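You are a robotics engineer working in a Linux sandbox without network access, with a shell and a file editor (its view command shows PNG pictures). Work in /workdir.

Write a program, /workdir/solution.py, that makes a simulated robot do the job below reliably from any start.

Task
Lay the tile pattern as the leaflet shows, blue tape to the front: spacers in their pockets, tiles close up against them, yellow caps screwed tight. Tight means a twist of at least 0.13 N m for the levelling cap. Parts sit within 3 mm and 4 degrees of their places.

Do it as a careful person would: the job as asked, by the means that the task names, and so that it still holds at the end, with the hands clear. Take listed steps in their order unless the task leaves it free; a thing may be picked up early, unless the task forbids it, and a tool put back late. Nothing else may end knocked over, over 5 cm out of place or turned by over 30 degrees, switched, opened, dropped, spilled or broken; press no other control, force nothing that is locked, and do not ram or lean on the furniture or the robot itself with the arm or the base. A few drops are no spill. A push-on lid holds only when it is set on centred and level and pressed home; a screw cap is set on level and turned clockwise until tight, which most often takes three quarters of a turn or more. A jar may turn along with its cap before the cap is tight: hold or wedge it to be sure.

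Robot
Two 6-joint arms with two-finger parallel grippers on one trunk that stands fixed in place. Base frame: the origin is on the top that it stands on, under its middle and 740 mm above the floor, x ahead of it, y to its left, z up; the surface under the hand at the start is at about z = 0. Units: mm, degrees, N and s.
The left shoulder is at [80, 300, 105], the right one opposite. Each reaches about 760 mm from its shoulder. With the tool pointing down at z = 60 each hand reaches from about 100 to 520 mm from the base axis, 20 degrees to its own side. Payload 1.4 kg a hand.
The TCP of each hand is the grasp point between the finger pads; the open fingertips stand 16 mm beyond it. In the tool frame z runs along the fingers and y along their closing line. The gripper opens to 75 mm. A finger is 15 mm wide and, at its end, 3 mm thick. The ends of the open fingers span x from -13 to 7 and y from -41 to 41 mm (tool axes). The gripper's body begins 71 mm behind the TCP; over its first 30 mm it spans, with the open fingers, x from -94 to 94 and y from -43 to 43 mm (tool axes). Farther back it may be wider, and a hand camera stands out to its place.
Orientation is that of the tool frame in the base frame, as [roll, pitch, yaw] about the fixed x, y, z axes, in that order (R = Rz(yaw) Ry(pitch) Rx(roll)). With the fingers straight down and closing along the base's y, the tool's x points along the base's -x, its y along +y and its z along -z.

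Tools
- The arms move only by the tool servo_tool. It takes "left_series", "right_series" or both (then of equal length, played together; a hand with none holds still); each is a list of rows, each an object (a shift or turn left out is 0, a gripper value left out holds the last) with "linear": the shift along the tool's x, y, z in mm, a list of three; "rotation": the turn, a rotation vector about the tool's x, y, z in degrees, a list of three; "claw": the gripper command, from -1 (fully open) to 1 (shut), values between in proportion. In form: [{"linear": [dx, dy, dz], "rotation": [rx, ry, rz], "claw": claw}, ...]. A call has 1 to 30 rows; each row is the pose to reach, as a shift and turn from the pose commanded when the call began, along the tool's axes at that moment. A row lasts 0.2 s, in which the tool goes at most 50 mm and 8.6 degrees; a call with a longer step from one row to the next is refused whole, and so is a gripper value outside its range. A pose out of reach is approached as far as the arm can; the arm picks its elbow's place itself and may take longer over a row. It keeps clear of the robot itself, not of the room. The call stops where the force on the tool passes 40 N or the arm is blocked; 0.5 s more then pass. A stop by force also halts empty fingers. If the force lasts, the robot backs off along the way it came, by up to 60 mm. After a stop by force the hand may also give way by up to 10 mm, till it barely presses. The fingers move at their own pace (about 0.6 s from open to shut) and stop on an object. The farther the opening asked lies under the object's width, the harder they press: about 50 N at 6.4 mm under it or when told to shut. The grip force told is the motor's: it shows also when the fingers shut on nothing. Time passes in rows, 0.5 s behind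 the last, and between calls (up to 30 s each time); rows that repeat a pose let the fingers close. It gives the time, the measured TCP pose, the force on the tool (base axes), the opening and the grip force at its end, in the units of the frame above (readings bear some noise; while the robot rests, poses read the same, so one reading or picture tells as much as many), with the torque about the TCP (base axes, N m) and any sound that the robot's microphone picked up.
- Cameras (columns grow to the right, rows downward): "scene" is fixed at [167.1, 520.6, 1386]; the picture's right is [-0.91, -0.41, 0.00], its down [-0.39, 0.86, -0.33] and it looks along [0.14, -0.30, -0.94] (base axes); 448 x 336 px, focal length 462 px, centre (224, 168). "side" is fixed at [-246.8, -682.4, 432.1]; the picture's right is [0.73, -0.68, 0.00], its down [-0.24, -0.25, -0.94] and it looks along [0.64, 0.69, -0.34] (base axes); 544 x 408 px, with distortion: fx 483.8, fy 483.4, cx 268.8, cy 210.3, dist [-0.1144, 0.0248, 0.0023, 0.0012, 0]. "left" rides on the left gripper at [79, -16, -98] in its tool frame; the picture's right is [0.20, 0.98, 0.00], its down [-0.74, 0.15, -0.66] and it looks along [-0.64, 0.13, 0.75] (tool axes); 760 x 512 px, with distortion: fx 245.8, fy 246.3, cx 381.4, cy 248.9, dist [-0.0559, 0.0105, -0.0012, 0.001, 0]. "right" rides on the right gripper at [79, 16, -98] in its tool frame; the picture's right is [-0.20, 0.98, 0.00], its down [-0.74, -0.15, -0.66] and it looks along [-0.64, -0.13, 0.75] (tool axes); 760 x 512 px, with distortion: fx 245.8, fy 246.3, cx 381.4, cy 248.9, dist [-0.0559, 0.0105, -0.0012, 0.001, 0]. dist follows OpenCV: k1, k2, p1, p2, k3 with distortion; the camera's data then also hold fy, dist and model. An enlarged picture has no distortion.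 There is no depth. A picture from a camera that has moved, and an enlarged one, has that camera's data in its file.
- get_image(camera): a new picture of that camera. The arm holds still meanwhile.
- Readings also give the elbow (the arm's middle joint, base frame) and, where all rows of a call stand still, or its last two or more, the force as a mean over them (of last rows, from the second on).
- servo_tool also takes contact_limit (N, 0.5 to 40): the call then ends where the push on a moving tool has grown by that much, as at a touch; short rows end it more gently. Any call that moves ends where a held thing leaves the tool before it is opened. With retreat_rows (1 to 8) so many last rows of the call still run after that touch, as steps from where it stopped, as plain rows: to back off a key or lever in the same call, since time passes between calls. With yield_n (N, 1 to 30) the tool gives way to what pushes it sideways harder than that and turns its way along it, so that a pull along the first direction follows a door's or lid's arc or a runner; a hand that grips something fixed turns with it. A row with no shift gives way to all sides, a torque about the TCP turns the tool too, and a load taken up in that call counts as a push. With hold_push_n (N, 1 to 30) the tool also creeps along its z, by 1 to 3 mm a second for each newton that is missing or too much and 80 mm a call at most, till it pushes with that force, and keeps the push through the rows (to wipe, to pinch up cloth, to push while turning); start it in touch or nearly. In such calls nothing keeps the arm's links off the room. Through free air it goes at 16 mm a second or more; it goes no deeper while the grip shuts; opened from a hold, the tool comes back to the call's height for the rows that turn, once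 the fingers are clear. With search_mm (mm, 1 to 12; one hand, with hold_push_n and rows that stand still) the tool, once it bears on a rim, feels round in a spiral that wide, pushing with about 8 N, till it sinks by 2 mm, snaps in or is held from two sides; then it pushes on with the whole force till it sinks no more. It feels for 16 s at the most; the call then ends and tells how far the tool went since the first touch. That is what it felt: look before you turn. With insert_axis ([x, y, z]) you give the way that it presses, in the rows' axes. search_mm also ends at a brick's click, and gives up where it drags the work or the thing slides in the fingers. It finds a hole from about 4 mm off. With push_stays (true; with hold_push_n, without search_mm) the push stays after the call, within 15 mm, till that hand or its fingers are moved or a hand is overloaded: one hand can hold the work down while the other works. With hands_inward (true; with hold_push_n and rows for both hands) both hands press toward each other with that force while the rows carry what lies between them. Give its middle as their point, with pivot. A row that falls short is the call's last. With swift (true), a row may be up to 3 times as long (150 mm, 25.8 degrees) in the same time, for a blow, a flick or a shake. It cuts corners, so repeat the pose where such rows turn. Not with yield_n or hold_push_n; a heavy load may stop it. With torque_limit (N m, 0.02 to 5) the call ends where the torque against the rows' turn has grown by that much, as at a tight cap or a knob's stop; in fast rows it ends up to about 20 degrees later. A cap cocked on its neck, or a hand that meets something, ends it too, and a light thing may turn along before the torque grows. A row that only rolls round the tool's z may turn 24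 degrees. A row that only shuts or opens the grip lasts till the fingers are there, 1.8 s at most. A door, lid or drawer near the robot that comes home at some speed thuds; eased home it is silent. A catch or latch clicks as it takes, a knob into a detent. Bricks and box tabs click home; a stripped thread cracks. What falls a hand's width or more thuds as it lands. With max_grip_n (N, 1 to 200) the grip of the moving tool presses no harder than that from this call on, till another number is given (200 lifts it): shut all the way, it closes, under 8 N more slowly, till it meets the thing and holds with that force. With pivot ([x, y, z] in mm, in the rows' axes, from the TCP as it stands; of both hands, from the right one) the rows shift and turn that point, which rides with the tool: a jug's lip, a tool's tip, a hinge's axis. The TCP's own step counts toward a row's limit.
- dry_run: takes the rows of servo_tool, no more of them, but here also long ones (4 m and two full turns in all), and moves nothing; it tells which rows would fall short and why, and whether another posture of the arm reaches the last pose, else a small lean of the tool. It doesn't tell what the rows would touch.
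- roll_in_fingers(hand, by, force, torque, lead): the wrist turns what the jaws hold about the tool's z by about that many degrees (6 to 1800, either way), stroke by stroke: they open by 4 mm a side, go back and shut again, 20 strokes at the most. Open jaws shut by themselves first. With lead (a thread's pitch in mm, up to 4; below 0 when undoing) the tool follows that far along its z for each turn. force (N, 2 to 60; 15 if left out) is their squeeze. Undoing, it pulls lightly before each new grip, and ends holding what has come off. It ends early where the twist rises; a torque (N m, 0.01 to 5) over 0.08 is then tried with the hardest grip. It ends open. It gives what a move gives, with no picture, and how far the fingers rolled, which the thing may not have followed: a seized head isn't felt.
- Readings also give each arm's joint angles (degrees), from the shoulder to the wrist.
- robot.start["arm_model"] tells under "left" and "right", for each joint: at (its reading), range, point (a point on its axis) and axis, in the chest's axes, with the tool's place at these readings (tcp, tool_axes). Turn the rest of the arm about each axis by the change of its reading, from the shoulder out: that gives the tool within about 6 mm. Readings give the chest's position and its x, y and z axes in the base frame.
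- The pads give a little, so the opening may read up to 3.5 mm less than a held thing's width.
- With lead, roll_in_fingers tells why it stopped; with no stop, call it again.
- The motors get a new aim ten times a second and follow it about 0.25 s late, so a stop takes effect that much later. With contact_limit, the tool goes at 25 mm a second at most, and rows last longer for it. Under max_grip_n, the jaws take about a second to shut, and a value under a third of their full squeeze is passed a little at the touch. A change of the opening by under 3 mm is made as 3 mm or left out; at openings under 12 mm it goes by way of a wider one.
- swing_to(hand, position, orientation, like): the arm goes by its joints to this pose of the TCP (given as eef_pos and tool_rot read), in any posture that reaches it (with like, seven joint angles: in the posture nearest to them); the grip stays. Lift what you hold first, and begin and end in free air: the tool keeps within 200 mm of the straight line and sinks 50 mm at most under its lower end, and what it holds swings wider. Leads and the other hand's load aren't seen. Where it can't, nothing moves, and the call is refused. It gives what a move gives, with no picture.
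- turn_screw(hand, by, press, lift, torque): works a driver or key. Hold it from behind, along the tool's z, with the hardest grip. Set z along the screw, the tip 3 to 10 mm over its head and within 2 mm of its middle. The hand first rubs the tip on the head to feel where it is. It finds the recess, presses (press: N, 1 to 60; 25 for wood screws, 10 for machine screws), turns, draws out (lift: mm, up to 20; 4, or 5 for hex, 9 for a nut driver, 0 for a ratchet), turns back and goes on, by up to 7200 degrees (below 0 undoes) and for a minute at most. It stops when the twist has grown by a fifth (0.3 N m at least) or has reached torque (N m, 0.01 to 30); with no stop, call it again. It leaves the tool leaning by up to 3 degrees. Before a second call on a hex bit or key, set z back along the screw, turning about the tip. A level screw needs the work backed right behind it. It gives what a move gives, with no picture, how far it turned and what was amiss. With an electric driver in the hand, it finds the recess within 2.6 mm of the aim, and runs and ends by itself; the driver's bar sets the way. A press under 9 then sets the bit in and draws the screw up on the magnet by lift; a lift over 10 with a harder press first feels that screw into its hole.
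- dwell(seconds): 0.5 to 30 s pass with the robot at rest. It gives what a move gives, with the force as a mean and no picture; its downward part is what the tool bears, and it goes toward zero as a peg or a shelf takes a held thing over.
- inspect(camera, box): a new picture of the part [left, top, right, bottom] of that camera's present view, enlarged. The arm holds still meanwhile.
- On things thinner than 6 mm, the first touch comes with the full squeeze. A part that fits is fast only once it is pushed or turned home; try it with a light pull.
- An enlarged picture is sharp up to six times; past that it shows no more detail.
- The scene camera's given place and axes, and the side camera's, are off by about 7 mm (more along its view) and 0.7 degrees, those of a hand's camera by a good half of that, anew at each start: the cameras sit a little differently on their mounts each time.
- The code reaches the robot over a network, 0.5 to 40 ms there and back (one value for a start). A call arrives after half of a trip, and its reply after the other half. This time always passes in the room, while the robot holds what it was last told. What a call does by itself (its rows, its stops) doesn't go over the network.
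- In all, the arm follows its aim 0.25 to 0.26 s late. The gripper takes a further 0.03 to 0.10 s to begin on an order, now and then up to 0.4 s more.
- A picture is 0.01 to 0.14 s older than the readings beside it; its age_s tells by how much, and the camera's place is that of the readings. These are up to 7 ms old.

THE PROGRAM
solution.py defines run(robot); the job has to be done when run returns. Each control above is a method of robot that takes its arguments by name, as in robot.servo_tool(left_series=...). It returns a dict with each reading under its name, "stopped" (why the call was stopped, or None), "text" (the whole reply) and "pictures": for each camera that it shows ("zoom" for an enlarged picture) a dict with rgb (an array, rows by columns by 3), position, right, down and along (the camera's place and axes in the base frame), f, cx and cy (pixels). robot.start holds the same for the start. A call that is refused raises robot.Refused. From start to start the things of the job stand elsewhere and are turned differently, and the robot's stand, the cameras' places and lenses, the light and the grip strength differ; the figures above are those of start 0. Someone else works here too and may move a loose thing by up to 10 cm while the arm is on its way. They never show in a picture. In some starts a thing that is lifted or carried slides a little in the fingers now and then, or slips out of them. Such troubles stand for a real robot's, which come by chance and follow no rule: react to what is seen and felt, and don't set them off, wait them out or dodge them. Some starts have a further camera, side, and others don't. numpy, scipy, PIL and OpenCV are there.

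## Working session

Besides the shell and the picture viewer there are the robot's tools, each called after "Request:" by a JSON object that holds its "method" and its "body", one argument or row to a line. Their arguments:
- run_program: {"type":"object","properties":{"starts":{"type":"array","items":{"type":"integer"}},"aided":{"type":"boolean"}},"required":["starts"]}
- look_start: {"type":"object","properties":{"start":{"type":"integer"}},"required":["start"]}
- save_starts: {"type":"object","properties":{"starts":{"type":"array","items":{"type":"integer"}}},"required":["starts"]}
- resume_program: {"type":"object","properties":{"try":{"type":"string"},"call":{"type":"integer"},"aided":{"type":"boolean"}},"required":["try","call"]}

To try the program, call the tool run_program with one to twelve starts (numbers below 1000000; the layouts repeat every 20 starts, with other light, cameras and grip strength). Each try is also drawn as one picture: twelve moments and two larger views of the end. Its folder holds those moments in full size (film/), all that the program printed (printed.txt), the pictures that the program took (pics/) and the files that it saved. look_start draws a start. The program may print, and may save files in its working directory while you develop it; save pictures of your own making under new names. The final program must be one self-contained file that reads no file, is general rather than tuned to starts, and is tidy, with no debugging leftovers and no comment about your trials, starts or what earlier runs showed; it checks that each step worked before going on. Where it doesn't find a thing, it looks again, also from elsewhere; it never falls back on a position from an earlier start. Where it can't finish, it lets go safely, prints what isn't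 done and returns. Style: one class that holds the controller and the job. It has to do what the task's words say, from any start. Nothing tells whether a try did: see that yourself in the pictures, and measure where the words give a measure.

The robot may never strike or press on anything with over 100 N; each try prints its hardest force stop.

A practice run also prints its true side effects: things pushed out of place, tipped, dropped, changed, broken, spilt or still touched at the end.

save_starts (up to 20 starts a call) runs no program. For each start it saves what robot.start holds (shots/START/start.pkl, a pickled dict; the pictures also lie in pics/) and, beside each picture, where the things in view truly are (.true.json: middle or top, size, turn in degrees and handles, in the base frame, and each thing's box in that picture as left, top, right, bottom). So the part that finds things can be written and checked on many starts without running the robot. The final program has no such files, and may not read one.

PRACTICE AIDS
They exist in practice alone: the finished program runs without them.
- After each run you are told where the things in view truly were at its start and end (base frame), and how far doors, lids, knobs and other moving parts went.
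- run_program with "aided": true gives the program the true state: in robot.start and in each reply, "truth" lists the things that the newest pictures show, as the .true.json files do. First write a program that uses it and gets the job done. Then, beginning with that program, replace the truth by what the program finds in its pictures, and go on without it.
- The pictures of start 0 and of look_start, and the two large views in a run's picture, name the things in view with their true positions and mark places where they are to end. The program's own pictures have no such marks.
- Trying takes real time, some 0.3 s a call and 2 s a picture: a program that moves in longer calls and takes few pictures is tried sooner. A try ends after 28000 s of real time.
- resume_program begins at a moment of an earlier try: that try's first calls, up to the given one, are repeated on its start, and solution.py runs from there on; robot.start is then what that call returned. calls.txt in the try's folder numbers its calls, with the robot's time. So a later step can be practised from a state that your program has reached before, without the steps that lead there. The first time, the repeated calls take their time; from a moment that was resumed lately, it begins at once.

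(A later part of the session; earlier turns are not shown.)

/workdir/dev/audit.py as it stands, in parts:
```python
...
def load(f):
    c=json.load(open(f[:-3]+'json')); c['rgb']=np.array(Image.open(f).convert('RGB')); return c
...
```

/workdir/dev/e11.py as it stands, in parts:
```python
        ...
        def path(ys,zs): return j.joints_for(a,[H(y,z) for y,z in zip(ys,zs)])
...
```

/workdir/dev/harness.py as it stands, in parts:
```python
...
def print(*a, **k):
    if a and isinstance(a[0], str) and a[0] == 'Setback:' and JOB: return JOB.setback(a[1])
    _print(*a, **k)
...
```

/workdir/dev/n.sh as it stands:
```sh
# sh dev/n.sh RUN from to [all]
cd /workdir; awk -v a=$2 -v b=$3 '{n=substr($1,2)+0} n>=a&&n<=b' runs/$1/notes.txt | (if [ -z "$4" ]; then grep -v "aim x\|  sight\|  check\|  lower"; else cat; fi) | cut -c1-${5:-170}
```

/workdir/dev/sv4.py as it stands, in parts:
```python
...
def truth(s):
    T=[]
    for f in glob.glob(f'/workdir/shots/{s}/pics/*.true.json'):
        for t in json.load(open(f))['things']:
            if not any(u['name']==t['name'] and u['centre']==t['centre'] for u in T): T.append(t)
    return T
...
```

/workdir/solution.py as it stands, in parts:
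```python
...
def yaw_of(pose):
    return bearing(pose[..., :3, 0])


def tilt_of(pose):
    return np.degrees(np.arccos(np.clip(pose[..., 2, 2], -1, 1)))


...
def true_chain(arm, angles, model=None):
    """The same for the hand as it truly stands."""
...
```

```bash
cd /workdir && cat dev/harness.py; cat dev/nudge.py; cat dev/mont.py
```

```text
# ---- development harness (not part of the final program)
import pickle, time, traceback
np.set_printoptions(precision=2, suppress=True, linewidth=200)
LOG = []; PICS = []; TRUTH = []
class Spy:
    def __init__(s, robot): s._r = robot; s.start = robot.start; s.Refused = robot.Refused; s.n = 0; s.last = None; s.drop = None; s.limit = 1e9
    def __getattr__(s, name):
        f = getattr(s._r, name)
        def call(**k):
            if name == 'servo_tool' and s.drop:
                rows = k.get('left_series') or k['right_series']; rows[-3]['claw'] = s.drop; rows[-1]['claw'] = 1; s.drop = None
            if s.n > getattr(s, 'limit', 1e9): raise SystemError('enough calls')
            r = f(**k); s.n += 1; s.last = r
            if r.get('truth'): TRUTH.append((s.n, [f.name for f in traceback.extract_stack()[-9:-1]], r['truth']))
            if name in ('get_image', 'inspect'): s.pic = (s.n, 'zoom' if name == 'inspect' else k['camera']); PICS.append(s.pic)
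            else:
                LOG.append(dict(kind='call', n=s.n, name=name, k=k, r={a: b for a, b in r.items() if a not in ('pictures', 'truth')}))
                if r['stopped'] and 'torque' not in r['stopped']: print('   STOP', s.n, r['stopped'])
            return r
        return call
JOB = None
_print = print
def print(*a, **k):
    if a and isinstance(a[0], str) and a[0] == 'Setback:' and JOB: return JOB.setback(a[1])
    _print(*a, **k)
_make_view, _locate, _refine = make_view, locate, refine
def make_view(picture, pose, solids=()):
    v = _make_view(picture, pose, solids); v.tag = getattr(JOB.robot, 'pic', None) if JOB else None; return v
def locate(views, pieces, guess, offsets, grain, spread, blockers=(), **k):
    t = time.process_time(); f = _locate(views, pieces, guess, offsets, grain, spread, blockers, **k)
    names = [next((n for n, s in SHAPES.items() if s is p[0]), 'other') for p in pieces]
    LOG.append(dict(kind='fit', tags=[v.tag for v in views], pieces=list(zip(names, [p[1] for p in pieces])), guess=guess, fit=f and dict(vars(f)), grain=grain, spread=spread,
                    cpu=time.process_time() - t, by=traceback.extract_stack(limit=3)[-2].name, blockers=[b.astype(np.float32) for b in blockers]))
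    return f
_fallen = locate_fallen
def locate_fallen(view, kind, guess):
    t = time.process_time(); p = _fallen(view, kind, guess); LOG.append(dict(kind='cand', tag=view.tag, what=kind, pose=guess, got=p, cpu=time.process_time() - t)); return p
def armstate(a): return {k: (v.copy() if isinstance(v, np.ndarray) else v) for k, v in vars(a).items() if k in ('name', 'model', 'sag', 'drive', 'play', 'command', 'motors', 'camera')}
import copy, base64
def f1(v): return ' '.join('%.1f' % x for x in np.ravel(v))
def snapshot(j):
    d = {k: v for k, v in vars(j).items() if k not in ('robot', 'reply')}
    for a in j.arms.values(): a.lens.image = None; a.lens.maps = {}
    return pickle.dumps(d)
SNAPS = {}
class Dev(TileSetter):
    def snap(s): SNAPS[s.robot.n] = snapshot(s)
    def look(s, arm, *a, **k):
        v = super().look(arm, *a, **k)
        LOG.append(dict(kind='view', tag=v.tag, pose=v.pose, arm=armstate(arm), opening=s.opening(arm), board=s.board, note=getattr(s, 'note', ''), held=arm.held and dict(kind=arm.held.kind, in_hand=arm.held.in_hand)))
        return v
    def follow(s, arm, path, **k):
        before = armstate(arm); drop = getattr(s, 'drop', None)
        if drop and arm.held and len(path) > 8:
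            s.drop = None; n = min(drop if drop >= 1 else max(int(drop * len(path)), 4), 26); s.robot.drop = 1 - 2 * min(s.opening(arm) + 16, 75) / 75
            d, s.robot.drop = s.robot.drop, None
            if n > 11: super().follow(arm, path[:n - 8], **k)
            s.robot.drop = d; super().follow(arm, path[n - 8 if n > 11 else 0:n + 2], **k); s.set_fingers(arm, 0); s.note_('DROP', arm.held.kind, 'row', n, 'of', len(path), f1(s.hand(arm)[:3, 3]))
            raise RuntimeError('the held thing left the tool (test)')
        try: super().follow(arm, path, **k)
        finally: LOG.append(dict(kind='follow', n=s.robot.n, before=before, after=armstate(arm), goal=np.array(path[-1]), k=k, rows=len(path), by=traceback.extract_stack(limit=3)[-3].name))
    def say(s, *a): print('[%d %.0fs]' % (s.robot.n, s.reply['t']), *a)
    def note_(s, *a): LOG.append(dict(kind='note', n=s.robot.n, t=s.reply['t'], text=' '.join(str(x) for x in a)))
    def aim(s, arm, target, within, **k):
        n = s.robot.n; super().aim(arm, target, within, **k); s.note_('  aim x%d' % (s.robot.n - n), f1(s.miss(arm, target)))
    def lower(s, arm, place, *a):
        n = s.robot.n
        try: super().lower(arm, place, *a)
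        finally: s.note_('  lower', a, 'calls', s.robot.n - n, f1(untwist(inv(s.board @ place) @ s.hand(arm) @ arm.held.in_hand)), 'F', f1(s.reply[arm.name + '_ft_force']))
    def take(s, part, route):
        arm = route.arm; before = part.pose; super().take(part, route); s.note_('  took; seen off', f1(untwist(inv(before) @ part.pose)), 'width %.1f' % s.opening(arm))
    def sight_both(s, arm, place):
        p = arm.held; a, b = p.in_hand, s.board; r = super().sight_both(arm, place); q = [e['fit']['quality'] for e in LOG if e['kind'] == 'fit' and e['fit']][-2:]
        s.note_('  sight q %.2f %.2f' % tuple(q), 'inhand', f1(untwist(inv(a) @ p.in_hand)), '| board', f1(untwist(inv(b) @ s.board)), '| off', f1(untwist(inv(s.board @ place) @ p.pose)), '| F', f1(s.reply[arm.name + '_ft_force'])); return r
    def check(s, arm, part, level):
        super().check(arm, part, level); q = [e['fit']['quality'] for e in LOG if e['kind'] == 'fit' and e['fit']][-2:]
        s.note_('  check q %.2f %.2f' % tuple(q), f1(untwist(inv(s.board) @ part.pose)))
    def bring(s, part, slot, route):
        s.note_('bring', sort_of(part), f1(part.pose[:2, 3]), route.arm.name, 'cost %.0f' % route.cost, 'lean %.0f' % tilt_of(route.grip @ DOWN), 'to', f1(route.place[:3, 3]), '' if slot else 'RELAY')
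        super().bring(part, slot, route)
    def finish(s, slot):
        if slot.kind == 'cap' or slot.kind == 'tile' and slot.home[1, 3]: s.snap()
        super().finish(slot); s.note_('  done', *[f1(x) for x in s.offset(slot.part, slot.home)])
    def stroke_for(s, slot):
        r = super().stroke_for(slot); s.note_('  stroke', r.arm.name, 'sweep', r.sweep, 'lean %.0f cost %.0f' % (tilt_of(r.grip @ DOWN), r.cost)); return r
    def spin(s, stroke, axis):
        a = stroke.arm; m = s.miss(a, axis @ stroke.grip); r = super().spin(stroke, axis)
        s.note_('  spin at', f1((inv(s.board) @ axis)[:3, 3] - [0, 0, 9]), 'miss', f1(m[:3]), '-> %.0f' % r[0], r[1], 'T %.2f w %.1f' % (s.reply[a.name + '_ft_torque'][2], s.opening(a))); return r
    def tighten(s, stroke, axis, drag):
        n = len(LOG); r = super().tighten(stroke, axis, drag)
        s.note_('  tighten at', f1((inv(s.board) @ axis)[:3, 3] - [0, 0, 9]), 'drag %.2f turned %.0f' % (drag, r), ' '.join('%.2f' % e['r'][stroke.arm.name + '_ft_torque'][2] for e in LOG[n:] if e['kind'] == 'call')); return r
    def next_move(s, step): s.snap(); return super().next_move(step)
    def survey(s, spot, turn=0):
        super().survey(spot, turn); s.note_('survey', f1(spot), turn, len(s.parts), 'missing', s.missing())
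    def stand_up(s, part, route):
        s.snap(); s.say('stand up', part.kind, f1(part.pose[:3, 3]), 'tilt %.0f dir %.0f' % (tilt_of(part.pose), bearing(part.pose[:3, 2])), route.arm.name, 'h', route.heading, 'cost %.0f lean %.0f, %.0f left %.0f' % (route.cost, tilt_of(part.pose @ route.grip @ DOWN), tilt_of(route.release @ DOWN), tilt_of(route.release @ inv(route.grip))), 'at', f1(route.release[:3, 3]))
        super().stand_up(part, route)
    def note_strays(s, arm, view, spot):
        n, c = len(s.parts), s.robot.n; super().note_strays(arm, view, spot); LOG.append(dict(kind='truth', tag=view.tag, truth=s.robot.last.get('truth')))
        if len(s.parts) > n: s.say('strays after %d zooms' % (s.robot.n - c), *['| %s %s yaw %.0f tilt %.0f' % (sort_of(p), f1(p.pose[:3, 3]), yaw_of(p.pose), tilt_of(p.pose)) for p in s.parts[n:]])
    def setback(s, e): s.say('SETBACK', str(e)[:90]); s.note_('SETBACK', e)
def start_dev(robot, cls, snap=None, n=0):
    global JOB
    if snap:
        JOB = cls.__new__(cls); vars(JOB).update(pickle.loads(base64.b64decode(snap))); JOB.robot = Spy(robot); JOB.robot.n = n; JOB.reply = robot.start
    else: JOB = cls(Spy(robot))
    for p in JOB.parts + JOB.hints: p.stray = getattr(p, 'stray', False); p.sides = getattr(p, 'sides', [])
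    JOB.letdowns = getattr(JOB, 'letdowns', [])
    JOB.robot.pic = (0, 'scene'); return JOB
def save_log():
    if TRUTH: pickle.dump(TRUTH, open('truth.pkl', 'wb'))
    pickle.dump(dict(log=LOG, pics=PICS, start={k: v for k, v in JOB.robot.start.items() if k != 'pictures'}, board=JOB.board, snaps=SNAPS,
                     arms={h: {k: v for k, v in vars(a).items() if k != 'lens'} for h, a in JOB.arms.items()}, parts=JOB.parts), open('log.pkl', 'wb'))
    open('notes.txt', 'w').write(''.join('[%d %.0fs] %s\n' % (e['n'], e['t'], e['text']) for e in LOG if e['kind'] == 'note'))
import sys,pickle,numpy as np
# python3 dev/nudge.py RUN... : time course of each slot's tile (u,v offset, turn) with the function in which it changed
for run in sys.argv[1:]:
    T=pickle.load(open(f'runs/{run}/truth.pkl','rb')); board=None; hist={}
    for n,stack,things in T:
        things=things['things'] if isinstance(things,dict) else things
        for t in things:
            if t['name']=='backer board': board=t
        if not board: continue
        c,s=np.cos(np.radians(board['yaw'])),np.sin(np.radians(board['yaw']))
        for t in things:
            if t['name']!='glazed tile' or t['centre'][2]>29.5 or t['centre'][2]<28: continue
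            d=np.array(t['centre'][:2])-board['centre'][:2]; u,v=c*d[0]+s*d[1],-s*d[0]+c*d[1]; U,V=round(u/104)*104,round(v/54)*54
            if abs(U)>104 or abs(V)>54 or np.hypot(u-U,v-V)>9: continue
            st=(round(u-U),round(v-V),round((t['yaw']-board['yaw']+90)%180-90)); h=hist.setdefault((V,U),[])
            if not h or h[-1][2]!=st: h.append((n,[f for f in stack if f in('push_home','lower','let_go','aim','take','check','screw_down','spin','tighten','sight_both','travel','put_back')][-2:],st))
    print(run)
    for k,h in sorted(hist.items(),key=lambda x:x[1][0][0]): print('  ',k[::-1],' '.join('%d:%s%s'%(n,'/'.join(x[:4] for x in f),str(st).replace(' ','')) for n,f,st in h)[:420])
import sys,cv2,numpy as np
def mont(ims,cols,out='tmp/a.png',w=None):
    ims=[cv2.imread(i) if isinstance(i,str) else i for i in ims]
    ims=[cv2.cvtColor(i,cv2.COLOR_GRAY2BGR) if i.ndim==2 else i for i in ims]
    W=w or max(i.shape[1] for i in ims)
    ims=[cv2.resize(i,(W,int(round(i.shape[0]*W/i.shape[1]))),interpolation=cv2.INTER_AREA if i.shape[1]>W else cv2.INTER_CUBIC) for i in ims]
    H=max(i.shape[0] for i in ims)
    ims=[cv2.copyMakeBorder(i,0,H-i.shape[0],0,0,cv2.BORDER_CONSTANT) for i in ims]
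    while len(ims)%cols: ims.append(np.zeros_like(ims[0]))
    cv2.imwrite(out,np.vstack([np.hstack(ims[r:r+cols]) for r in range(0,len(ims),cols)]))
if __name__=='__main__':
    mont(sys.argv[3:],int(sys.argv[1]),w=int(sys.argv[2]) or None)
```

```bash
cd /workdir && cat > tmp/q.py <<'E'
import sys,pickle,numpy as np
sys.path.insert(0,'/workdir')
np.set_printoptions(precision=1,suppress=True,linewidth=200)
import solution as S
run,a,b=sys.argv[1],int(sys.argv[2]),int(sys.argv[3])
L=pickle.load(open(f'runs/{run}/log.pkl','rb'))
arms=L['arms']; board=None
for e in L['log']:
    if e['kind']=='view': board=e['board']
    if e['kind']=='follow' and a<=e['n']<=b:
        arm=S.Record(**arms[e['after']['name']]); vars(arm).update(e['after'])
        h=S.true_chain(arm,(arm.motors-arm.play)[None])[0][0]; g=S.true_chain(arm,e['goal'][None])[0][0]
        tip=lambda p:(S.inv(board)@p@[0,0,16,1])[:3]
        r=[c for c in L['log'] if c['kind']=='call' and c['n']==e['n']][0]['r']
        print(e['n'],e['by'],arm.name,'rows',e['rows'],'tip',tip(h),'goal',tip(g),'F',S.inv(board)[:3,:3]@r[arm.name+'_ft_force'],'w',r[arm.name+'_gripper_width'],'lean %.0f head %.0f'%(S.tilt_of(h@S.DOWN),S.yaw_of(S.inv(board)@h)))
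E
python3 tmp/q.py 032_start516 336 408
```

```text
337 push_home left rows 4 tip [-106.1  -92.2   30.6] goal [-105.   -92.9   30.7] F [-1.7 -2.   0.6] w 0.0 lean 20 head -0
338 aim left rows 7 tip [-106.1  -94.1    6.5] goal [-105.   -92.8    4.7] F [-1.8 -2.1  0.4] w 0.0 lean 20 head -0
339 aim left rows 5 tip [-105.5  -93.     6.7] goal [-105.   -92.8    4.7] F [-1.5 -1.8  0.5] w 0.0 lean 20 head -0
340 aim left rows 5 tip [-105.2  -93.8    7. ] goal [-105.   -92.8    4.7] F [-0.7 -0.8  0.7] w 0.0 lean 20 head 0
341 aim left rows 5 tip [-104.5  -92.3    2.5] goal [-105.   -92.8    4.7] F [ 0.9  0.8 -0.5] w 0.0 lean 20 head -0
342 push_home left rows 7 tip [-106.3  -84.7    6.3] goal [-105.   -79.1    4.7] F [-1.9 -2.2  0.2] w 0.0 lean 21 head 0
343 push_home left rows 4 tip [-103.5  -92.    29.1] goal [-105.   -92.9   30.7] F [ 3.5  3.5 -2.2] w 0.0 lean 20 head 0
346 push_home left rows 2 tip [-90.1 -97.   37.9] goal [-89.1 -95.   32.5] F [-3.3 -2.6  0.4] w 0.0 lean 20 head 0
347 aim left rows 8 tip [-89.4 -95.9   8.9] goal [-89.1 -95.    6.5] F [-0.8 -0.3  0.4] w 0.0 lean 20 head 0
348 aim left rows 5 tip [-88.  -95.5   5.5] goal [-89.1 -95.    6.5] F [-4.2 -4.7  2. ] w 0.0 lean 20 head 0
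349 aim left rows 5 tip [-89.3 -94.6   6.6] goal [-89.1 -95.    6.5] F [-1.6 -0.5  0.4] w 0.0 lean 20 head 0
350 push_home left rows 7 tip [-89.9 -86.8   6.2] goal [-89.2 -82.6   6.5] F [-1.2 -1.8 -0.8] w 0.0 lean 20 head -0
351 push_home left rows 4 tip [-89.9 -94.9  33.1] goal [-89.1 -95.   32.5] F [ 3.   3.3 -1.3] w 0.0 lean 20 head 0
354 push_home left rows 1 tip [-91.  -91.   28.8] goal [-90.7 -91.   29.2] F [-4.  -4.6  0.6] w 0.0 lean 20 head -0
355 aim left rows 7 tip [-90.9 -90.4   3.7] goal [-90.6 -90.9   3.2] F [-4.8 -4.2  1.1] w 0.0 lean 20 head -0
356 push_home left rows 7 tip [-91.4 -84.1   3.4] goal [-90.6 -77.7   3.3] F [-1.2 -0.7 -0. ] w 0.0 lean 20 head -1
357 push_home left rows 4 tip [-91.8 -91.3  30. ] goal [-90.7 -91.   29.2] F [ 3.   3.2 -2.1] w 0.0 lean 20 head -1
360 push_home left rows 1 tip [-90.6 -92.   29.9] goal [-90.3 -92.6  30.9] F [-2.6 -0.5  0.7] w 0.0 lean 20 head 0
361 aim left rows 7 tip [-90.3 -92.1   6. ] goal [-90.3 -92.6   4.9] F [-1.  -1.6  0. ] w 0.0 lean 20 head -0
362 push_home left rows 7 tip [-90.6 -85.6   5.5] goal [-90.3 -78.8   4.9] F [-0.7 -2.2  0.5] w 0.0 lean 20 head -0
363 push_home left rows 4 tip [-90.1 -93.1  31. ] goal [-90.3 -92.6  30.9] F [ 1.  -0.1 -0.5] w 0.0 lean 20 head -0
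366 push_home left rows 1 tip [-89.8 -91.9  30.1] goal [-89.9 -92.4  31.5] F [ 1.4  1.6 -0.9] w 0.0 lean 20 head -0
367 aim left rows 7 tip [-90.  -91.4   6.4] goal [-89.9 -92.4   5.5] F [-1.3 -1.2  0.9] w 0.0 lean 20 head -0
368 push_home left rows 7 tip [-90.  -85.5   5.1] goal [-89.9 -78.6   5.5] F [-1.1 -2.8 -0.3] w 0.0 lean 20 head -0
369 push_home left rows 4 tip [-90.7 -93.2  30.6] goal [-89.9 -92.4  31.5] F [-2.3 -1.3 -0.3] w 0.0 lean 20 head 0
372 push_home left rows 1 tip [-91.4 -92.6  30.4] goal [-89.7 -92.2  30.4] F [-2.2 -1.6  0.2] w 0.0 lean 20 head 0
373 aim left rows 7 tip [-90.6 -91.3   4.9] goal [-89.7 -92.2   4.4] F [-2.4 -1.2  0.8] w 0.0 lean 20 head -0
374 push_home left rows 7 tip [-90.1 -85.5   4.1] goal [-89.7 -78.5   4.4] F [-2.1 -1.4 -0.2] w 0.0 lean 20 head -0
375 push_home left rows 4 tip [-91.  -91.8  29.4] goal [-89.7 -92.2  30.4] F [ 2.1  3.1 -0.9] w 0.0 lean 20 head 0
378 push_home left rows 1 tip [-90.2 -92.7  29.2] goal [-90.5 -91.9  31. ] F [-0.4  0.1  0.5] w 0.0 lean 20 head 0
379 aim left rows 7 tip [-90.9 -91.9   5.8] goal [-90.5 -91.9   5. ] F [-1.4 -0.7 -0.1] w 0.0 lean 20 head -0
380 push_home left rows 6 tip [-91.1 -85.7   4.9] goal [-90.5 -80.5   5. ] F [-1.2 -2.   0.3] w 0.0 lean 20 head -0
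381 push_home left rows 4 tip [-90.3 -91.9  31.8] goal [-90.5 -91.9  31. ] F [ 3.7  3.7 -1.4] w 0.0 lean 20 head 0
384 push_home left rows 1 tip [-92.2 -94.   30.1] goal [-90.4 -92.7  30.9] F [-5.7 -3.7  1.5] w 0.0 lean 20 head -0
385 aim left rows 7 tip [-91.7 -91.5   5.9] goal [-90.4 -92.7   4.9] F [-4.4 -4.8  0.3] w 0.0 lean 20 head -0
386 aim left rows 5 tip [-90.4 -92.6   3.9] goal [-90.4 -92.7   4.9] F [-4.6 -4.7  1. ] w 0.0 lean 20 head -0
387 push_home left rows 7 tip [-90.1 -86.1   4.3] goal [-90.4 -80.4   4.9] F [-1.6 -1.9 -0.2] w 0.0 lean 20 head -0
388 push_home left rows 4 tip [-91.  -94.1  30.1] goal [-90.4 -92.7  30.9] F [ 2.5  4.  -2.5] w 0.0 lean 20 head 0
391 push_home left rows 1 tip [-89.3 -93.7  28.3] goal [-90.3 -92.2  30.9] F [ 3.2  2.7 -0.6] w 0.0 lean 20 head 1
392 aim left rows 7 tip [-90.3 -91.5   3.6] goal [-90.3 -92.2   4.9] F [-0.9  0.7 -0.8] w 0.0 lean 20 head -0
393 push_home left rows 7 tip [-89.9 -85.6   4.1] goal [-90.3 -79.1   4.9] F [-1.6 -2.9 -1.1] w 0.0 lean 20 head -0
394 push_home left rows 4 tip [-88.9 -92.8  29.7] goal [-90.3 -92.2  30.9] F [ 2.7  1.8 -0.9] w 0.0 lean 20 head 0
397 push_home left rows 1 tip [-90.6 -93.4  28.7] goal [-90.5 -91.8  30.2] F [ 0.7  0.  -0.6] w 0.0 lean 20 head -0
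398 aim left rows 7 tip [-90.7 -91.5   2.7] goal [-90.5 -91.8   4.2] F [-1.9 -2.7  0.5] w 0.0 lean 20 head -0
399 push_home left rows 7 tip [-91.3 -85.7   3. ] goal [-90.5 -78.2   4.2] F [-0.8 -2.5  0. ] w 0.0 lean 21 head -0
400 push_home left rows 4 tip [-91.4 -93.3  29.3] goal [-90.5 -91.8  30.2] F [ 4.   5.3 -2.1] w 0.0 lean 20 head 0
403 push_home left rows 1 tip [-90.3 -93.9  29.2] goal [-90.2 -92.2  31.1] F [ 2.5  3.1 -1.1] w 0.0 lean 20 head 0
404 aim left rows 7 tip [-90.6 -92.4   6.1] goal [-90.2 -92.3   5.1] F [ 0.7  0.8 -0.8] w 0.0 lean 20 head 0
405 push_home left rows 7 tip [-90.2 -81.    5.6] goal [-90.3 -78.7   5.1] F [ 4.   2.3 -0.9] w 0.0 lean 20 head -0
406 push_home left rows 4 tip [-89.2 -92.8  30.9] goal [-90.2 -92.2  31.1] F [ 2.2  1.8 -1.2] w 0.0 lean 20 head 0
```

```bash
cd /workdir && cat > tmp/tt.py <<'E'
import sys,pickle,numpy as np
run,a,b=sys.argv[1],int(sys.argv[2]),int(sys.argv[3])
T=pickle.load(open(f'runs/{run}/truth.pkl','rb')); board=None
kinds=sys.argv[4:] or ['tile']
for n,stack,things in T:
    things=things['things'] if isinstance(things,dict) else things
    for t in things:
        if t['name']=='backer board': board=t
    if not a<=n<=b or not board: continue
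    c,s=np.cos(np.radians(board['yaw'])),np.sin(np.radians(board['yaw'])); out=[]
    for t in things:
        d=np.array(t['centre'][:2])-board['centre'][:2]; u,v=c*d[0]+s*d[1],-s*d[0]+c*d[1]
        if any(k in t['name'] for k in kinds) and abs(u)<170 and abs(v)<120: out.append('(%.0f,%.0f,%.0f,%.0f)'%(u,v,t['centre'][2],(t['yaw']-board['yaw']+90)%180-90))
    print(n,stack[-3:-1],' '.join(out))
E
python3 tmp/tt.py 032_start516 330 408 tile | cut -c1-220 | awk 'NR%3==1'; ls runs/032_start516/pics | sed -n '100,140p' | tr '\n' ' '
```

```text
330 ['follow', 'follow'] (105,0,29,0) (103,55,29,1) (-104,53,29,0) (0,1,29,0) (-102,-60,41,0) (-104,-0,29,0) (-0,54,29,0) (103,-53,29,0)
333 ['let_go', 'set_fingers'] (105,0,29,0) (103,55,29,1) (-104,53,29,0) (0,1,29,0) (-103,-62,29,1) (-104,-0,29,0) (-0,54,29,0) (103,-53,29,0)
336 ['look_closely', 'look'] (105,0,29,0) (103,55,29,1) (-104,53,29,0) (0,1,29,0) (-103,-62,29,1) (-104,-0,29,0) (-0,54,29,0) (103,-53,29,0)
339 ['follow', 'follow'] (105,0,29,0) (103,55,29,1) (-104,53,29,0) (0,1,29,0) (-103,-62,29,1) (-104,-0,29,0) (-0,54,29,0) (103,-53,29,0)
342 ['follow', 'follow'] (105,0,29,0) (103,55,29,1) (-104,53,29,0) (0,1,29,0) (-104,-59,29,-2) (-104,-0,29,0) (-0,54,29,0) (103,-53,29,0)
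345 ['look_closely', 'look'] (105,0,29,0) (103,55,29,1) (-104,53,29,0) (0,1,29,0) (-104,-59,29,-2) (-104,-0,29,0) (-0,54,29,0) (103,-53,29,0)
348 ['follow', 'follow'] (105,0,29,0) (103,55,29,1) (-104,53,29,0) (0,1,29,0) (-104,-59,29,-2) (-104,-0,29,0) (-0,54,29,0) (103,-53,29,0)
351 ['follow', 'follow'] (105,0,29,0) (103,55,29,1) (-104,53,29,0) (0,1,29,0) (-104,-58,29,-2) (-104,-0,29,0) (-0,54,29,0) (103,-53,29,0)
354 ['follow', 'follow'] (105,0,29,0) (103,55,29,1) (-104,53,29,0) (0,1,29,0) (-104,-58,29,-2) (-104,-0,29,0) (-0,54,29,0) (103,-53,29,0)
357 ['follow', 'follow'] (105,0,29,0) (103,55,29,1) (-104,53,29,0) (0,1,29,0) (-104,-58,29,-2) (-104,-0,29,0) (-0,54,29,0) (103,-53,29,0)
360 ['follow', 'follow'] (105,0,29,0) (103,55,29,1) (-104,53,29,0) (0,1,29,0) (-104,-58,29,-2) (-104,-0,29,0) (-0,54,29,0) (103,-53,29,0)
363 ['follow', 'follow'] (105,0,29,0) (103,55,29,1) (-104,53,29,0) (0,1,29,0) (-104,-58,29,-2) (-104,-0,29,0) (-0,54,29,0) (103,-53,29,0)
366 ['follow', 'follow'] (105,0,29,0) (103,55,29,1) (-104,53,29,0) (0,1,29,0) (-104,-58,29,-2) (-104,-0,29,0) (-0,54,29,0) (103,-53,29,0)
369 ['follow', 'follow'] (105,0,29,0) (103,55,29,1) (-104,53,29,0) (0,1,29,0) (-104,-58,29,-2) (-104,-0,29,0) (-0,54,29,0) (103,-53,29,0)
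372 ['follow', 'follow'] (105,0,29,0) (103,55,29,1) (-104,53,29,0) (0,1,29,0) (-104,-58,29,-2) (-104,-0,29,0) (-0,54,29,0) (103,-53,29,0)
375 ['follow', 'follow'] (105,0,29,0) (103,55,29,1) (-104,53,29,0) (0,1,29,0) (-104,-58,29,-2) (-104,-0,29,0) (-0,54,29,0) (103,-53,29,0)
378 ['follow', 'follow'] (105,0,29,0) (103,55,29,1) (-104,53,29,0) (0,1,29,0) (-104,-58,29,-2) (-104,-0,29,0) (-0,54,29,0) (103,-53,29,0)
381 ['follow', 'follow'] (105,0,29,0) (103,55,29,1) (-104,53,29,0) (0,1,29,0) (-104,-58,29,-2) (-104,-0,29,0) (-0,54,29,0) (103,-53,29,0)
384 ['follow', 'follow'] (105,0,29,0) (103,55,29,1) (-104,53,29,0) (0,1,29,0) (-104,-58,29,-2) (-104,-0,29,0) (-0,54,29,0) (103,-53,29,0)
387 ['follow', 'follow'] (105,0,29,0) (103,55,29,1) (-104,53,29,0) (0,1,29,0) (-104,-58,29,-2) (-104,-0,29,0) (-0,54,29,0) (103,-53,29,0)
390 ['look_closely', 'look'] (105,0,29,0) (103,55,29,1) (-104,53,29,0) (0,1,29,0) (-104,-58,29,-2) (-104,-0,29,0) (-0,54,29,0) (103,-53,29,0)
393 ['follow', 'follow'] (105,0,29,0) (103,55,29,1) (-104,53,29,0) (0,1,29,0) (-104,-58,29,-2) (-104,-0,29,0) (-0,54,29,0) (103,-53,29,0)
396 ['look_closely', 'look'] (105,0,29,0) (103,55,29,1) (-104,53,29,0) (0,1,29,0) (-104,-58,29,-2) (-104,-0,29,0) (-0,54,29,0) (103,-53,29,0)
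399 ['follow', 'follow'] (105,0,29,0) (103,55,29,1) (-104,53,29,0) (0,1,29,0) (-104,-58,29,-2) (-104,-0,29,0) (-0,54,29,0) (103,-53,29,0)
402 ['look_closely', 'look'] (105,0,29,0) (103,55,29,1) (-104,53,29,0) (0,1,29,0) (-104,-58,29,-2) (-104,-0,29,0) (-0,54,29,0) (103,-53,29,0)
405 ['follow', 'follow'] (105,0,29,0) (103,55,29,1) (-104,53,29,0) (0,1,29,0) (-104,-54,29,1) (-104,-0,29,0) (-0,54,29,0) (103,-53,29,0)
408 ['look_closely', 'look'] (105,0,29,0) (103,55,29,1) (-104,53,29,0) (0,1,29,0) (-104,-54,29,1) (-104,-0,29,0) (-0,54,29,0) (103,-53,29,0)
125_right.png 126_zoom.json 126_zoom.png 135_right.json 135_right.png 136_zoom.json 136_zoom.png 140_zoom.json 140_zoom.png 148_right.json 148_right.png 149_zoom.json 149_zoom.png 156_right.json 156_right.png 157_zoom.json 157_zoom.png 164_right.json 164_right.png 165_zoom.json 165_zoom.png 170_right.json 170_right.png 171_zoom.json 171_zoom.png 173_zoom.json 173_zoom.png 178_right.json 178_right.png 179_zoom.json 179_zoom.png 186_right.json 186_right.png 187_zoom.json 187_zoom.png 191_zoom.json 191_zoom.png 195_left.json 195_left.png 196_zoom.json 196_zoom.png 
```

```bash
cd /workdir; ls dev
```

```text
an2.py
audit.py
build.sh
drop.sh
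e1.py
e10.py
e11.py
e12.py
e13.py
e14.py
e2.py
e3.py
e4.py
e5.py
e6.py
e7.py
e8.py
e9.py
ed.py
ends.py
harness.py
hb.py
hb2.py
kfit.py
kfit2.py
lf.py
lf2.py
lf3.py
lf4.py
lf5.py
lf6.py
lf6.sh
lib.py
mkset.py
mock.py
mont.py
n.sh
nudge.py
offs.py
plan.py
resume.sh
rk.py
rk2.py
seq.py
sh1.py
show.py
snd.py
sp1.py
sp2.py
sp3.py
sp4.py
sp5.py
sp6.py
sp7.py
stat.py
sv.py
sv2.py
sv3.py
sv4.py
sv5.py
t.py
v1.py
vlib.py
xlib.py
```

```bash
cd /workdir && for r in runs/032_*; do echo == $r; grep -h "SETBACK\|RELAY" $r/notes.txt | cut -c1-130; done
```

```text
== runs/032_start402
[112 215s] bring spacer 410.5 -291.3 right cost 1 lean 0 to 55.0 -80.0 0.0 RELAY
[407 748s] bring cap 507.6 -370.9 right cost 1 lean 0 to 104.2 -54.2 9.0 RELAY
== runs/032_start403
[77 165s] bring spacer 499.9 -234.1 right cost 3 lean 0 to 110.0 -80.0 0.0 RELAY
[96 204s] bring spacer 339.0 -242.0 right cost 1 lean 0 to 55.0 -80.0 0.0 RELAY
[308 596s] SETBACK the hand is held up
[346 666s] SETBACK the tile does not sit in its place
[458 864s] bring cap 490.6 -290.2 right cost 3 lean 0 to 104.3 -53.9 9.0 RELAY
[477 904s] bring cap 407.8 -307.7 right cost 1 lean 0 to 104.0 -0.2 9.0 RELAY
== runs/032_start408
[338 642s] bring cap 466.9 -327.3 right cost 1 lean 0 to 104.0 -54.1 9.0 RELAY
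[429 828s] SETBACK the cap is not where it was
== runs/032_start512
[227 438s] SETBACK stopped in row 8 (left hand): the held thing left the tool; the commanded pose is now the measured one
== runs/032_start515
[67 138s] bring spacer 501.5 -251.5 right cost 3 lean 0 to 110.0 -80.0 0.0 RELAY
[383 704s] bring cap 505.3 -314.2 right cost 1 lean 0 to 104.3 -53.9 9.0 RELAY
[396 733s] bring cap 425.6 -315.3 right cost 1 lean 0 to 104.0 0.3 9.0 RELAY
== runs/032_start516
[64 134s] SETBACK the spacer is not where it was
[180 352s] SETBACK stopped in row 6 (right hand): the held thing left the tool; the commanded pose is now the measured one
[286 557s] SETBACK stopped in row 7 (left hand): the held thing left the tool; the commanded pose is now the measured one
[377 710s] SETBACK the tile is not home
== runs/032_start522
[186 355s] SETBACK stopped in row 15 (left hand): the held thing left the tool; the commanded pose is now the measured one
[288 538s] SETBACK the tile does not go down
[299 568s] SETBACK stopped in row 6 (right hand): the held thing left the tool; the commanded pose is now the measured one
[436 820s] SETBACK stopped in row 4 (right hand): the held thing left the tool; the commanded pose is now the measured one
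[444 842s] SETBACK stopped in row 5 (right hand): the held thing left the tool; the commanded pose is now the measured one
[569 1222s] bring cap 509.6 -370.0 right cost 1 lean 0 to 104.3 -54.2 9.0 RELAY
[663 1409s] SETBACK the cap is not where it was
== runs/032_start538
[85 175s] SETBACK the spacer is not where it was
[118 230s] bring spacer 511.6 -296.1 right cost 1 lean 0 to 55.0 -80.0 0.0 RELAY
[150 297s] SETBACK the tile is not where it was
[208 445s] SETBACK the tile is not seen in the fingers
[216 468s] SETBACK the tile is not where it was
[427 850s] bring cap 515.8 -354.5 right cost 1 lean 0 to 104.1 -54.2 9.0 RELAY
```

```bash
cd /workdir && sh dev/n.sh 032_start403 295 375 all 210; python3 tmp/q.py 032_start403 300 348; python3 tmp/tt.py 032_start403 300 350 tile | cut -c1-200 | awk 'NR%2==1'
```

```text
[298 564s]   check q 0.57 0.69 103.5 53.6 -0.4 0.2 -0.0 -179.9
[298 564s]   done -0.3 -0.2 -0.0 0.1 0.0
[298 564s] bring red 354.0 505.9 left cost 3 lean 0 to 0.0 59.0 0.0 
[302 579s]   aim x1 -0.3 -0.1 -0.4 0.1 0.2 0.2
[303 581s]   took; seen off -0.0 0.1 -0.1 -0.7 -0.4 -0.1 width 49.2
[307 589s]   sight q 0.45 0.64 inhand 2.5 -0.4 -1.9 -1.8 -14.6 -0.4 | board -8.5 8.5 14.1 2.4 2.0 0.1 | off 13.5 -9.5 17.9 -3.6 -17.0 -0.5 | F 2.4 -1.8 10.9
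[308 596s] SETBACK the hand is held up
[313 608s] bring red 356.5 371.3 left cost 5 lean 0 to 0.0 59.0 0.0 
[317 620s]   aim x1 1.7 -0.7 0.3 0.2 0.0 0.2
[318 621s]   took; seen off 6.2 -0.5 1.7 0.6 -0.6 1.6 width 49.2
[321 626s]   sight q 0.78 0.78 inhand -1.0 0.2 0.4 0.5 -0.0 0.0 | board -1.5 0.6 1.2 0.2 -0.2 0.3 | off -4.3 1.6 14.8 1.1 0.1 -0.2 | F -0.2 0.4 -0.2
[323 633s]   aim x2 -0.3 0.1 1.5 0.0 -0.1 0.4
[329 638s]   sight q 0.48 0.77 inhand 0.6 0.0 0.4 -0.0 -6.4 0.0 | board 0.6 -1.0 -0.1 -0.2 0.2 -0.1 | off 3.1 -3.2 12.3 0.0 -6.4 -0.3 | F -1.0 1.4 -0.4
[337 651s]   sight q 0.69 0.78 inhand 0.5 -0.0 0.3 -0.1 -6.3 0.1 | board 0.9 0.3 -0.1 -0.0 -0.1 0.0 | off 1.6 1.1 12.4 -0.0 -6.6 -0.3 | F -2.4 2.0 -1.3
[342 663s]   lower (13, -4, 6.4) calls 19 -1.5 0.4 1.9 -0.5 -0.4 0.2 F 0.7 -1.6 7.1
[346 666s]   check q 0.37 0.70 1.0 57.9 2.6 -2.6 -4.0 -179.7
[346 666s] SETBACK the tile does not sit in its place
[347 671s] bring red 418.3 120.1 left cost 57 lean 0 to 0.0 59.0 0.0 
[350 677s]   aim x1 0.2 0.3 1.0 0.2 -0.0 0.0
[351 678s]   took; seen off 0.9 -0.5 0.1 0.7 -0.1 0.0 width 49.2
[354 681s]   sight q 0.82 0.82 inhand -0.2 0.0 -0.6 -1.4 -0.7 0.1 | board -0.4 0.3 0.5 0.4 -0.1 0.0 | off -1.3 0.4 14.4 -0.8 -1.0 0.1 | F 1.6 -0.8 -0.2
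[355 687s]   aim x1 -0.1 0.7 1.4 0.2 0.0 0.1
[361 692s]   sight q 0.81 0.81 inhand 0.0 -0.0 0.1 -0.0 -0.5 -0.0 | board -0.8 -0.8 0.1 -0.3 0.3 0.0 | off -2.6 -2.2 11.0 0.4 -0.4 -0.5 | F -2.2 1.2 -1.2
[362 705s]   lower (13, -4, 6.4) calls 7 -0.3 0.5 -0.9 -0.3 0.3 0.1 F 1.0 -1.5 4.6
[366 708s]   check q 0.46 0.56 -0.4 57.5 -0.8 -0.3 -0.1 -179.9
[368 715s]   aim x1 0.1 0.5 0.5 0.1 0.1 0.1
[372 718s]   check q 0.50 0.67 -0.5 54.0 -0.5 0.1 0.1 180.0
[372 718s]   done -0.2 0.0 0.0 -0.0 0.0
[372 718s] bring red 354.1 505.9 left cost 1 lean 0 to -104.0 -59.0 0.0 
300 take left rows 12 tip [-388.5    1.7   32.9] goal [-388.4    1.7   31.9] F [-0.4  1.   0.3] w 74.8 lean 1 head 0
302 aim left rows 7 tip [-396.     9.4   27.2] goal [-395.7    9.3   26.8] F [0.6 0.4 0.4] w 74.8 lean 1 head 0
305 set_down left rows 27 tip [ 4.1 57.7 37.4] goal [ 1.6 58.3 19.9] F [ 2.2  2.  10.9] w 49.2 lean 3 head 180
308 aim left rows 5 tip [-4.  60.7 45.4] goal [-8.4 67.1 33.6] F [ 2.3 -2.6 13.2] w 49.2 lean 13 head -180
310 put_back left rows 23 tip [-388.7    5.6   38.3] goal [-395.2    9.    41.3] F [-1.4  1.  10.5] w 49.2 lean 1 head 1
311 put_back left rows 4 tip [-388.     6.    36.9] goal [-395.7    9.6   27.3] F [-1.9 -0.  15.1] w 49.2 lean 1 head 0
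313 lift left rows 3 tip [-397.7   11.8   46.5] goal [-394.8    8.4   56.7] F [ 0.3 -0.7 -1.8] w 56.2 lean 2 head 0
315 take left rows 28 tip [-261.4   12.    35. ] goal [-258.3    8.5   47.5] F [0.5 1.5 0.7] w 75.0 lean 1 head 179
317 aim left rows 6 tip [-258.7    1.6   -3.2] goal [-257.     2.3   -2.9] F [-0.1  0.  -0. ] w 75.0 lean 1 head -180
319 set_down left rows 18 tip [ 1.  58.2 16.3] goal [-0.5 59.1 18.4] F [-0.4 -0.2 -0.2] w 49.2 lean 0 head 180
322 aim left rows 5 tip [-4.  59.7 13. ] goal [-3.2 59.9 14.5] F [ 0.9  0.6 -0.3] w 49.2 lean 1 head -180
323 aim left rows 5 tip [-2.9 60.  12.9] goal [-3.2 59.9 14.5] F [ 0.4 -2.1 -1.2] w 49.2 lean 1 head 180
324 lower left rows 6 tip [-2.1 60.2  6.3] goal [-3.2 59.8 -2.6] F [2.  1.7 6.5] w 49.2 lean 1 head 180
325 lower left rows 2 tip [-2.1 59.6 11.4] goal [-2.1 60.3 14.4] F [ 0.4  1.  -1. ] w 49.2 lean 0 head 179
326 lower left rows 6 tip [-4.7 61.6  6. ] goal [-3.7 59.7 -2.6] F [2.2 2.2 6.9] w 49.2 lean 2 head -180
327 lower left rows 2 tip [-5.  62.  13.1] goal [-4.7 61.6 14.4] F [-1.4 -1.  -0.4] w 49.2 lean 1 head 180
330 lower left rows 7 tip [ 0.  58.6  3.9] goal [ 0.1 57.2 -4.7] F [1.6 1.7 8.7] w 49.2 lean 6 head 180
331 lower left rows 2 tip [-1.4 58.6 10.5] goal [ 0.  58.7 12.3] F [-0.1 -0.  -2. ] w 49.2 lean 6 head 180
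332 lower left rows 6 tip [-0.5 57.3  3.9] goal [ 0.  57.  -4.7] F [0.2 0.9 4.5] w 49.2 lean 6 head 180
333 lower left rows 2 tip [-0.3 56.9 13.2] goal [-0.5 57.4 12.3] F [-0.2 -0.9 -1.9] w 49.2 lean 6 head 180
334 lower left rows 6 tip [-0.4 58.3  3.9] goal [ 0.2 57.4 -4.7] F [1.2 2.2 7.7] w 49.2 lean 6 head 180
335 lower left rows 2 tip [-0.2 57.4 11.1] goal [-0.4 58.3 12.3] F [-2.1 -2.4 -1.3] w 49.2 lean 6 head 179
338 lower left rows 7 tip [ 1.6 59.8  7.6] goal [ 1.2 58.8 -5. ] F [1.2 2.  7. ] w 49.2 lean 13 head 180
339 lower left rows 2 tip [ 1.9 59.4 15.2] goal [ 1.6 59.8 12. ] F [ 1.4  1.1 -0.9] w 49.2 lean 13 head 180
340 lower left rows 6 tip [-1.  59.   6.6] goal [ 0.8 58.6 -5. ] F [0.1 0.1 6. ] w 49.2 lean 12 head 180
341 lower left rows 2 tip [-1.8 58.5 13.4] goal [-1. 59. 12.] F [-0.8 -1.4 -1.1] w 49.2 lean 12 head 180
342 lower left rows 6 tip [ 2.2 59.1  1. ] goal [ 1.6 58.9 -5. ] F [1.6 0.7 7.1] w 49.2 lean 12 head 180
344 lift left rows 3 tip [ 0.1 61.1 25.4] goal [ 1.5 59.1 24.5] F [ 0.1 -0.4 -0.2] w 56.2 lean 12 head 179
348 take left rows 8 tip [ 2.7 60.  36.2] goal [ 1.9 58.2 33.5] F [1.4 1.2 0.5] w 56.2 lean 2 head 180
300 ['follow', 'follow'] (-103,54,29,0) (-103,-1,29,0) (104,52,29,0) (104,-2,29,0) (-0,-1,29,0)
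302 ['follow', 'follow'] (-103,54,29,0) (-103,-1,29,0) (104,52,29,0) (104,-2,29,0) (-0,-1,29,0)
304 ['follow', 'follow'] (-51,34,88,20) (-103,54,29,0) (-103,-1,29,0) (104,52,29,0) (104,-2,29,0) (-0,-1,29,0)
306 ['sight_both', 'look'] (13,49,48,0) (-103,54,29,0) (-103,-1,29,0) (104,52,29,0) (104,-2,29,0) (-0,-1,29,0)
308 ['follow', 'follow'] (6,52,56,-2) (-103,54,29,0) (-103,-1,29,0) (104,52,29,-1) (104,-2,29,0) (-0,-1,29,0)
310 ['follow', 'follow'] (-104,54,29,-1) (-105,-1,29,0) (104,52,29,-1) (104,-2,29,0) (-0,-1,35,1)
312 ['let_go', 'set_fingers'] (-104,54,29,-1) (-105,-1,29,0) (104,52,29,-1) (104,-2,29,0) (-0,-1,35,1)
314 ['follow', 'follow'] (-104,54,29,-1) (-105,-1,29,0) (104,52,29,-1) (104,-2,29,0) (-0,-1,35,1)
316 ['look_closely', 'look'] (-104,54,29,-1) (-105,-1,29,0) (104,52,29,-1) (104,-2,29,0) (-0,-1,35,1)
318 ['take', 'set_fingers'] (-104,54,29,-1) (-105,-1,29,0) (104,52,29,-1) (104,-2,29,0) (-0,-1,35,1)
320 ['sight_both', 'look'] (-104,54,29,-1) (-105,-1,29,0) (104,52,29,-1) (104,-2,29,0) (4,56,44,-1) (-0,-1,35,1)
322 ['follow', 'follow'] (-104,54,29,-1) (-105,-1,29,0) (104,52,29,-1) (104,-2,29,0) (-2,59,41,0) (-0,-1,35,1)
324 ['follow', 'follow'] (-104,54,29,-1) (-105,-1,29,0) (104,52,29,-1) (104,-2,29,0) (0,59,35,-1) (-0,-1,35,1)
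326 ['follow', 'follow'] (-104,54,29,-1) (-105,-1,29,0) (104,52,29,-1) (104,-2,29,0) (-3,60,35,0) (-0,-1,35,1)
328 ['sight_both', 'look'] (-104,54,29,-1) (-105,-1,29,0) (104,52,29,-1) (104,-2,29,0) (-3,61,42,0) (-0,-2,35,2)
330 ['follow', 'follow'] (-104,54,29,-1) (-105,-1,29,0) (104,52,29,-1) (104,-2,29,0) (-1,58,35,0) (-0,-2,35,2)
332 ['follow', 'follow'] (-104,54,29,-1) (-105,-1,29,0) (104,52,29,-1) (104,-2,29,0) (-1,56,35,0) (-0,-2,34,2)
334 ['follow', 'follow'] (-104,54,29,-1) (-105,-1,29,0) (104,52,29,-1) (104,-2,29,0) (-1,58,35,0) (-0,-1,34,2)
336 ['sight_both', 'look'] (-104,54,29,-1) (-105,-1,29,0) (104,52,29,-1) (104,-2,29,0) (-1,57,42,-1) (-0,-2,34,2)
338 ['follow', 'follow'] (-104,54,29,-1) (-105,-1,29,0) (104,52,29,-1) (104,-2,29,0) (0,58,38,0) (-0,-1,34,1)
340 ['follow', 'follow'] (-104,54,29,-1) (-105,-1,29,0) (104,52,29,-1) (104,-2,29,0) (-2,57,38,0) (-0,-2,34,2)
342 ['follow', 'follow'] (-104,54,29,-1) (-105,-1,29,0) (104,52,29,-1) (104,-2,29,0) (1,58,32,0) (-0,-1,34,2)
344 ['follow', 'follow'] (-104,54,29,-1) (-105,-1,29,0) (104,52,29,-1) (104,-2,29,0) (1,57,31,0) (-0,-2,34,1)
346 ['look_closely', 'look'] (-104,54,29,-1) (-105,-1,29,0) (104,52,29,-1) (104,-2,29,0) (1,57,31,0) (-0,-2,34,1)
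348 ['follow', 'follow'] (-104,54,29,-1) (-105,-1,29,0) (104,52,29,-1) (104,-2,29,0) (1,57,31,0) (-0,-2,34,1)
350 ['follow', 'follow'] (-104,54,29,-1) (-105,-1,29,0) (104,52,29,-1) (104,-2,29,0) (1,57,31,0) (-0,-2,34,1)
```

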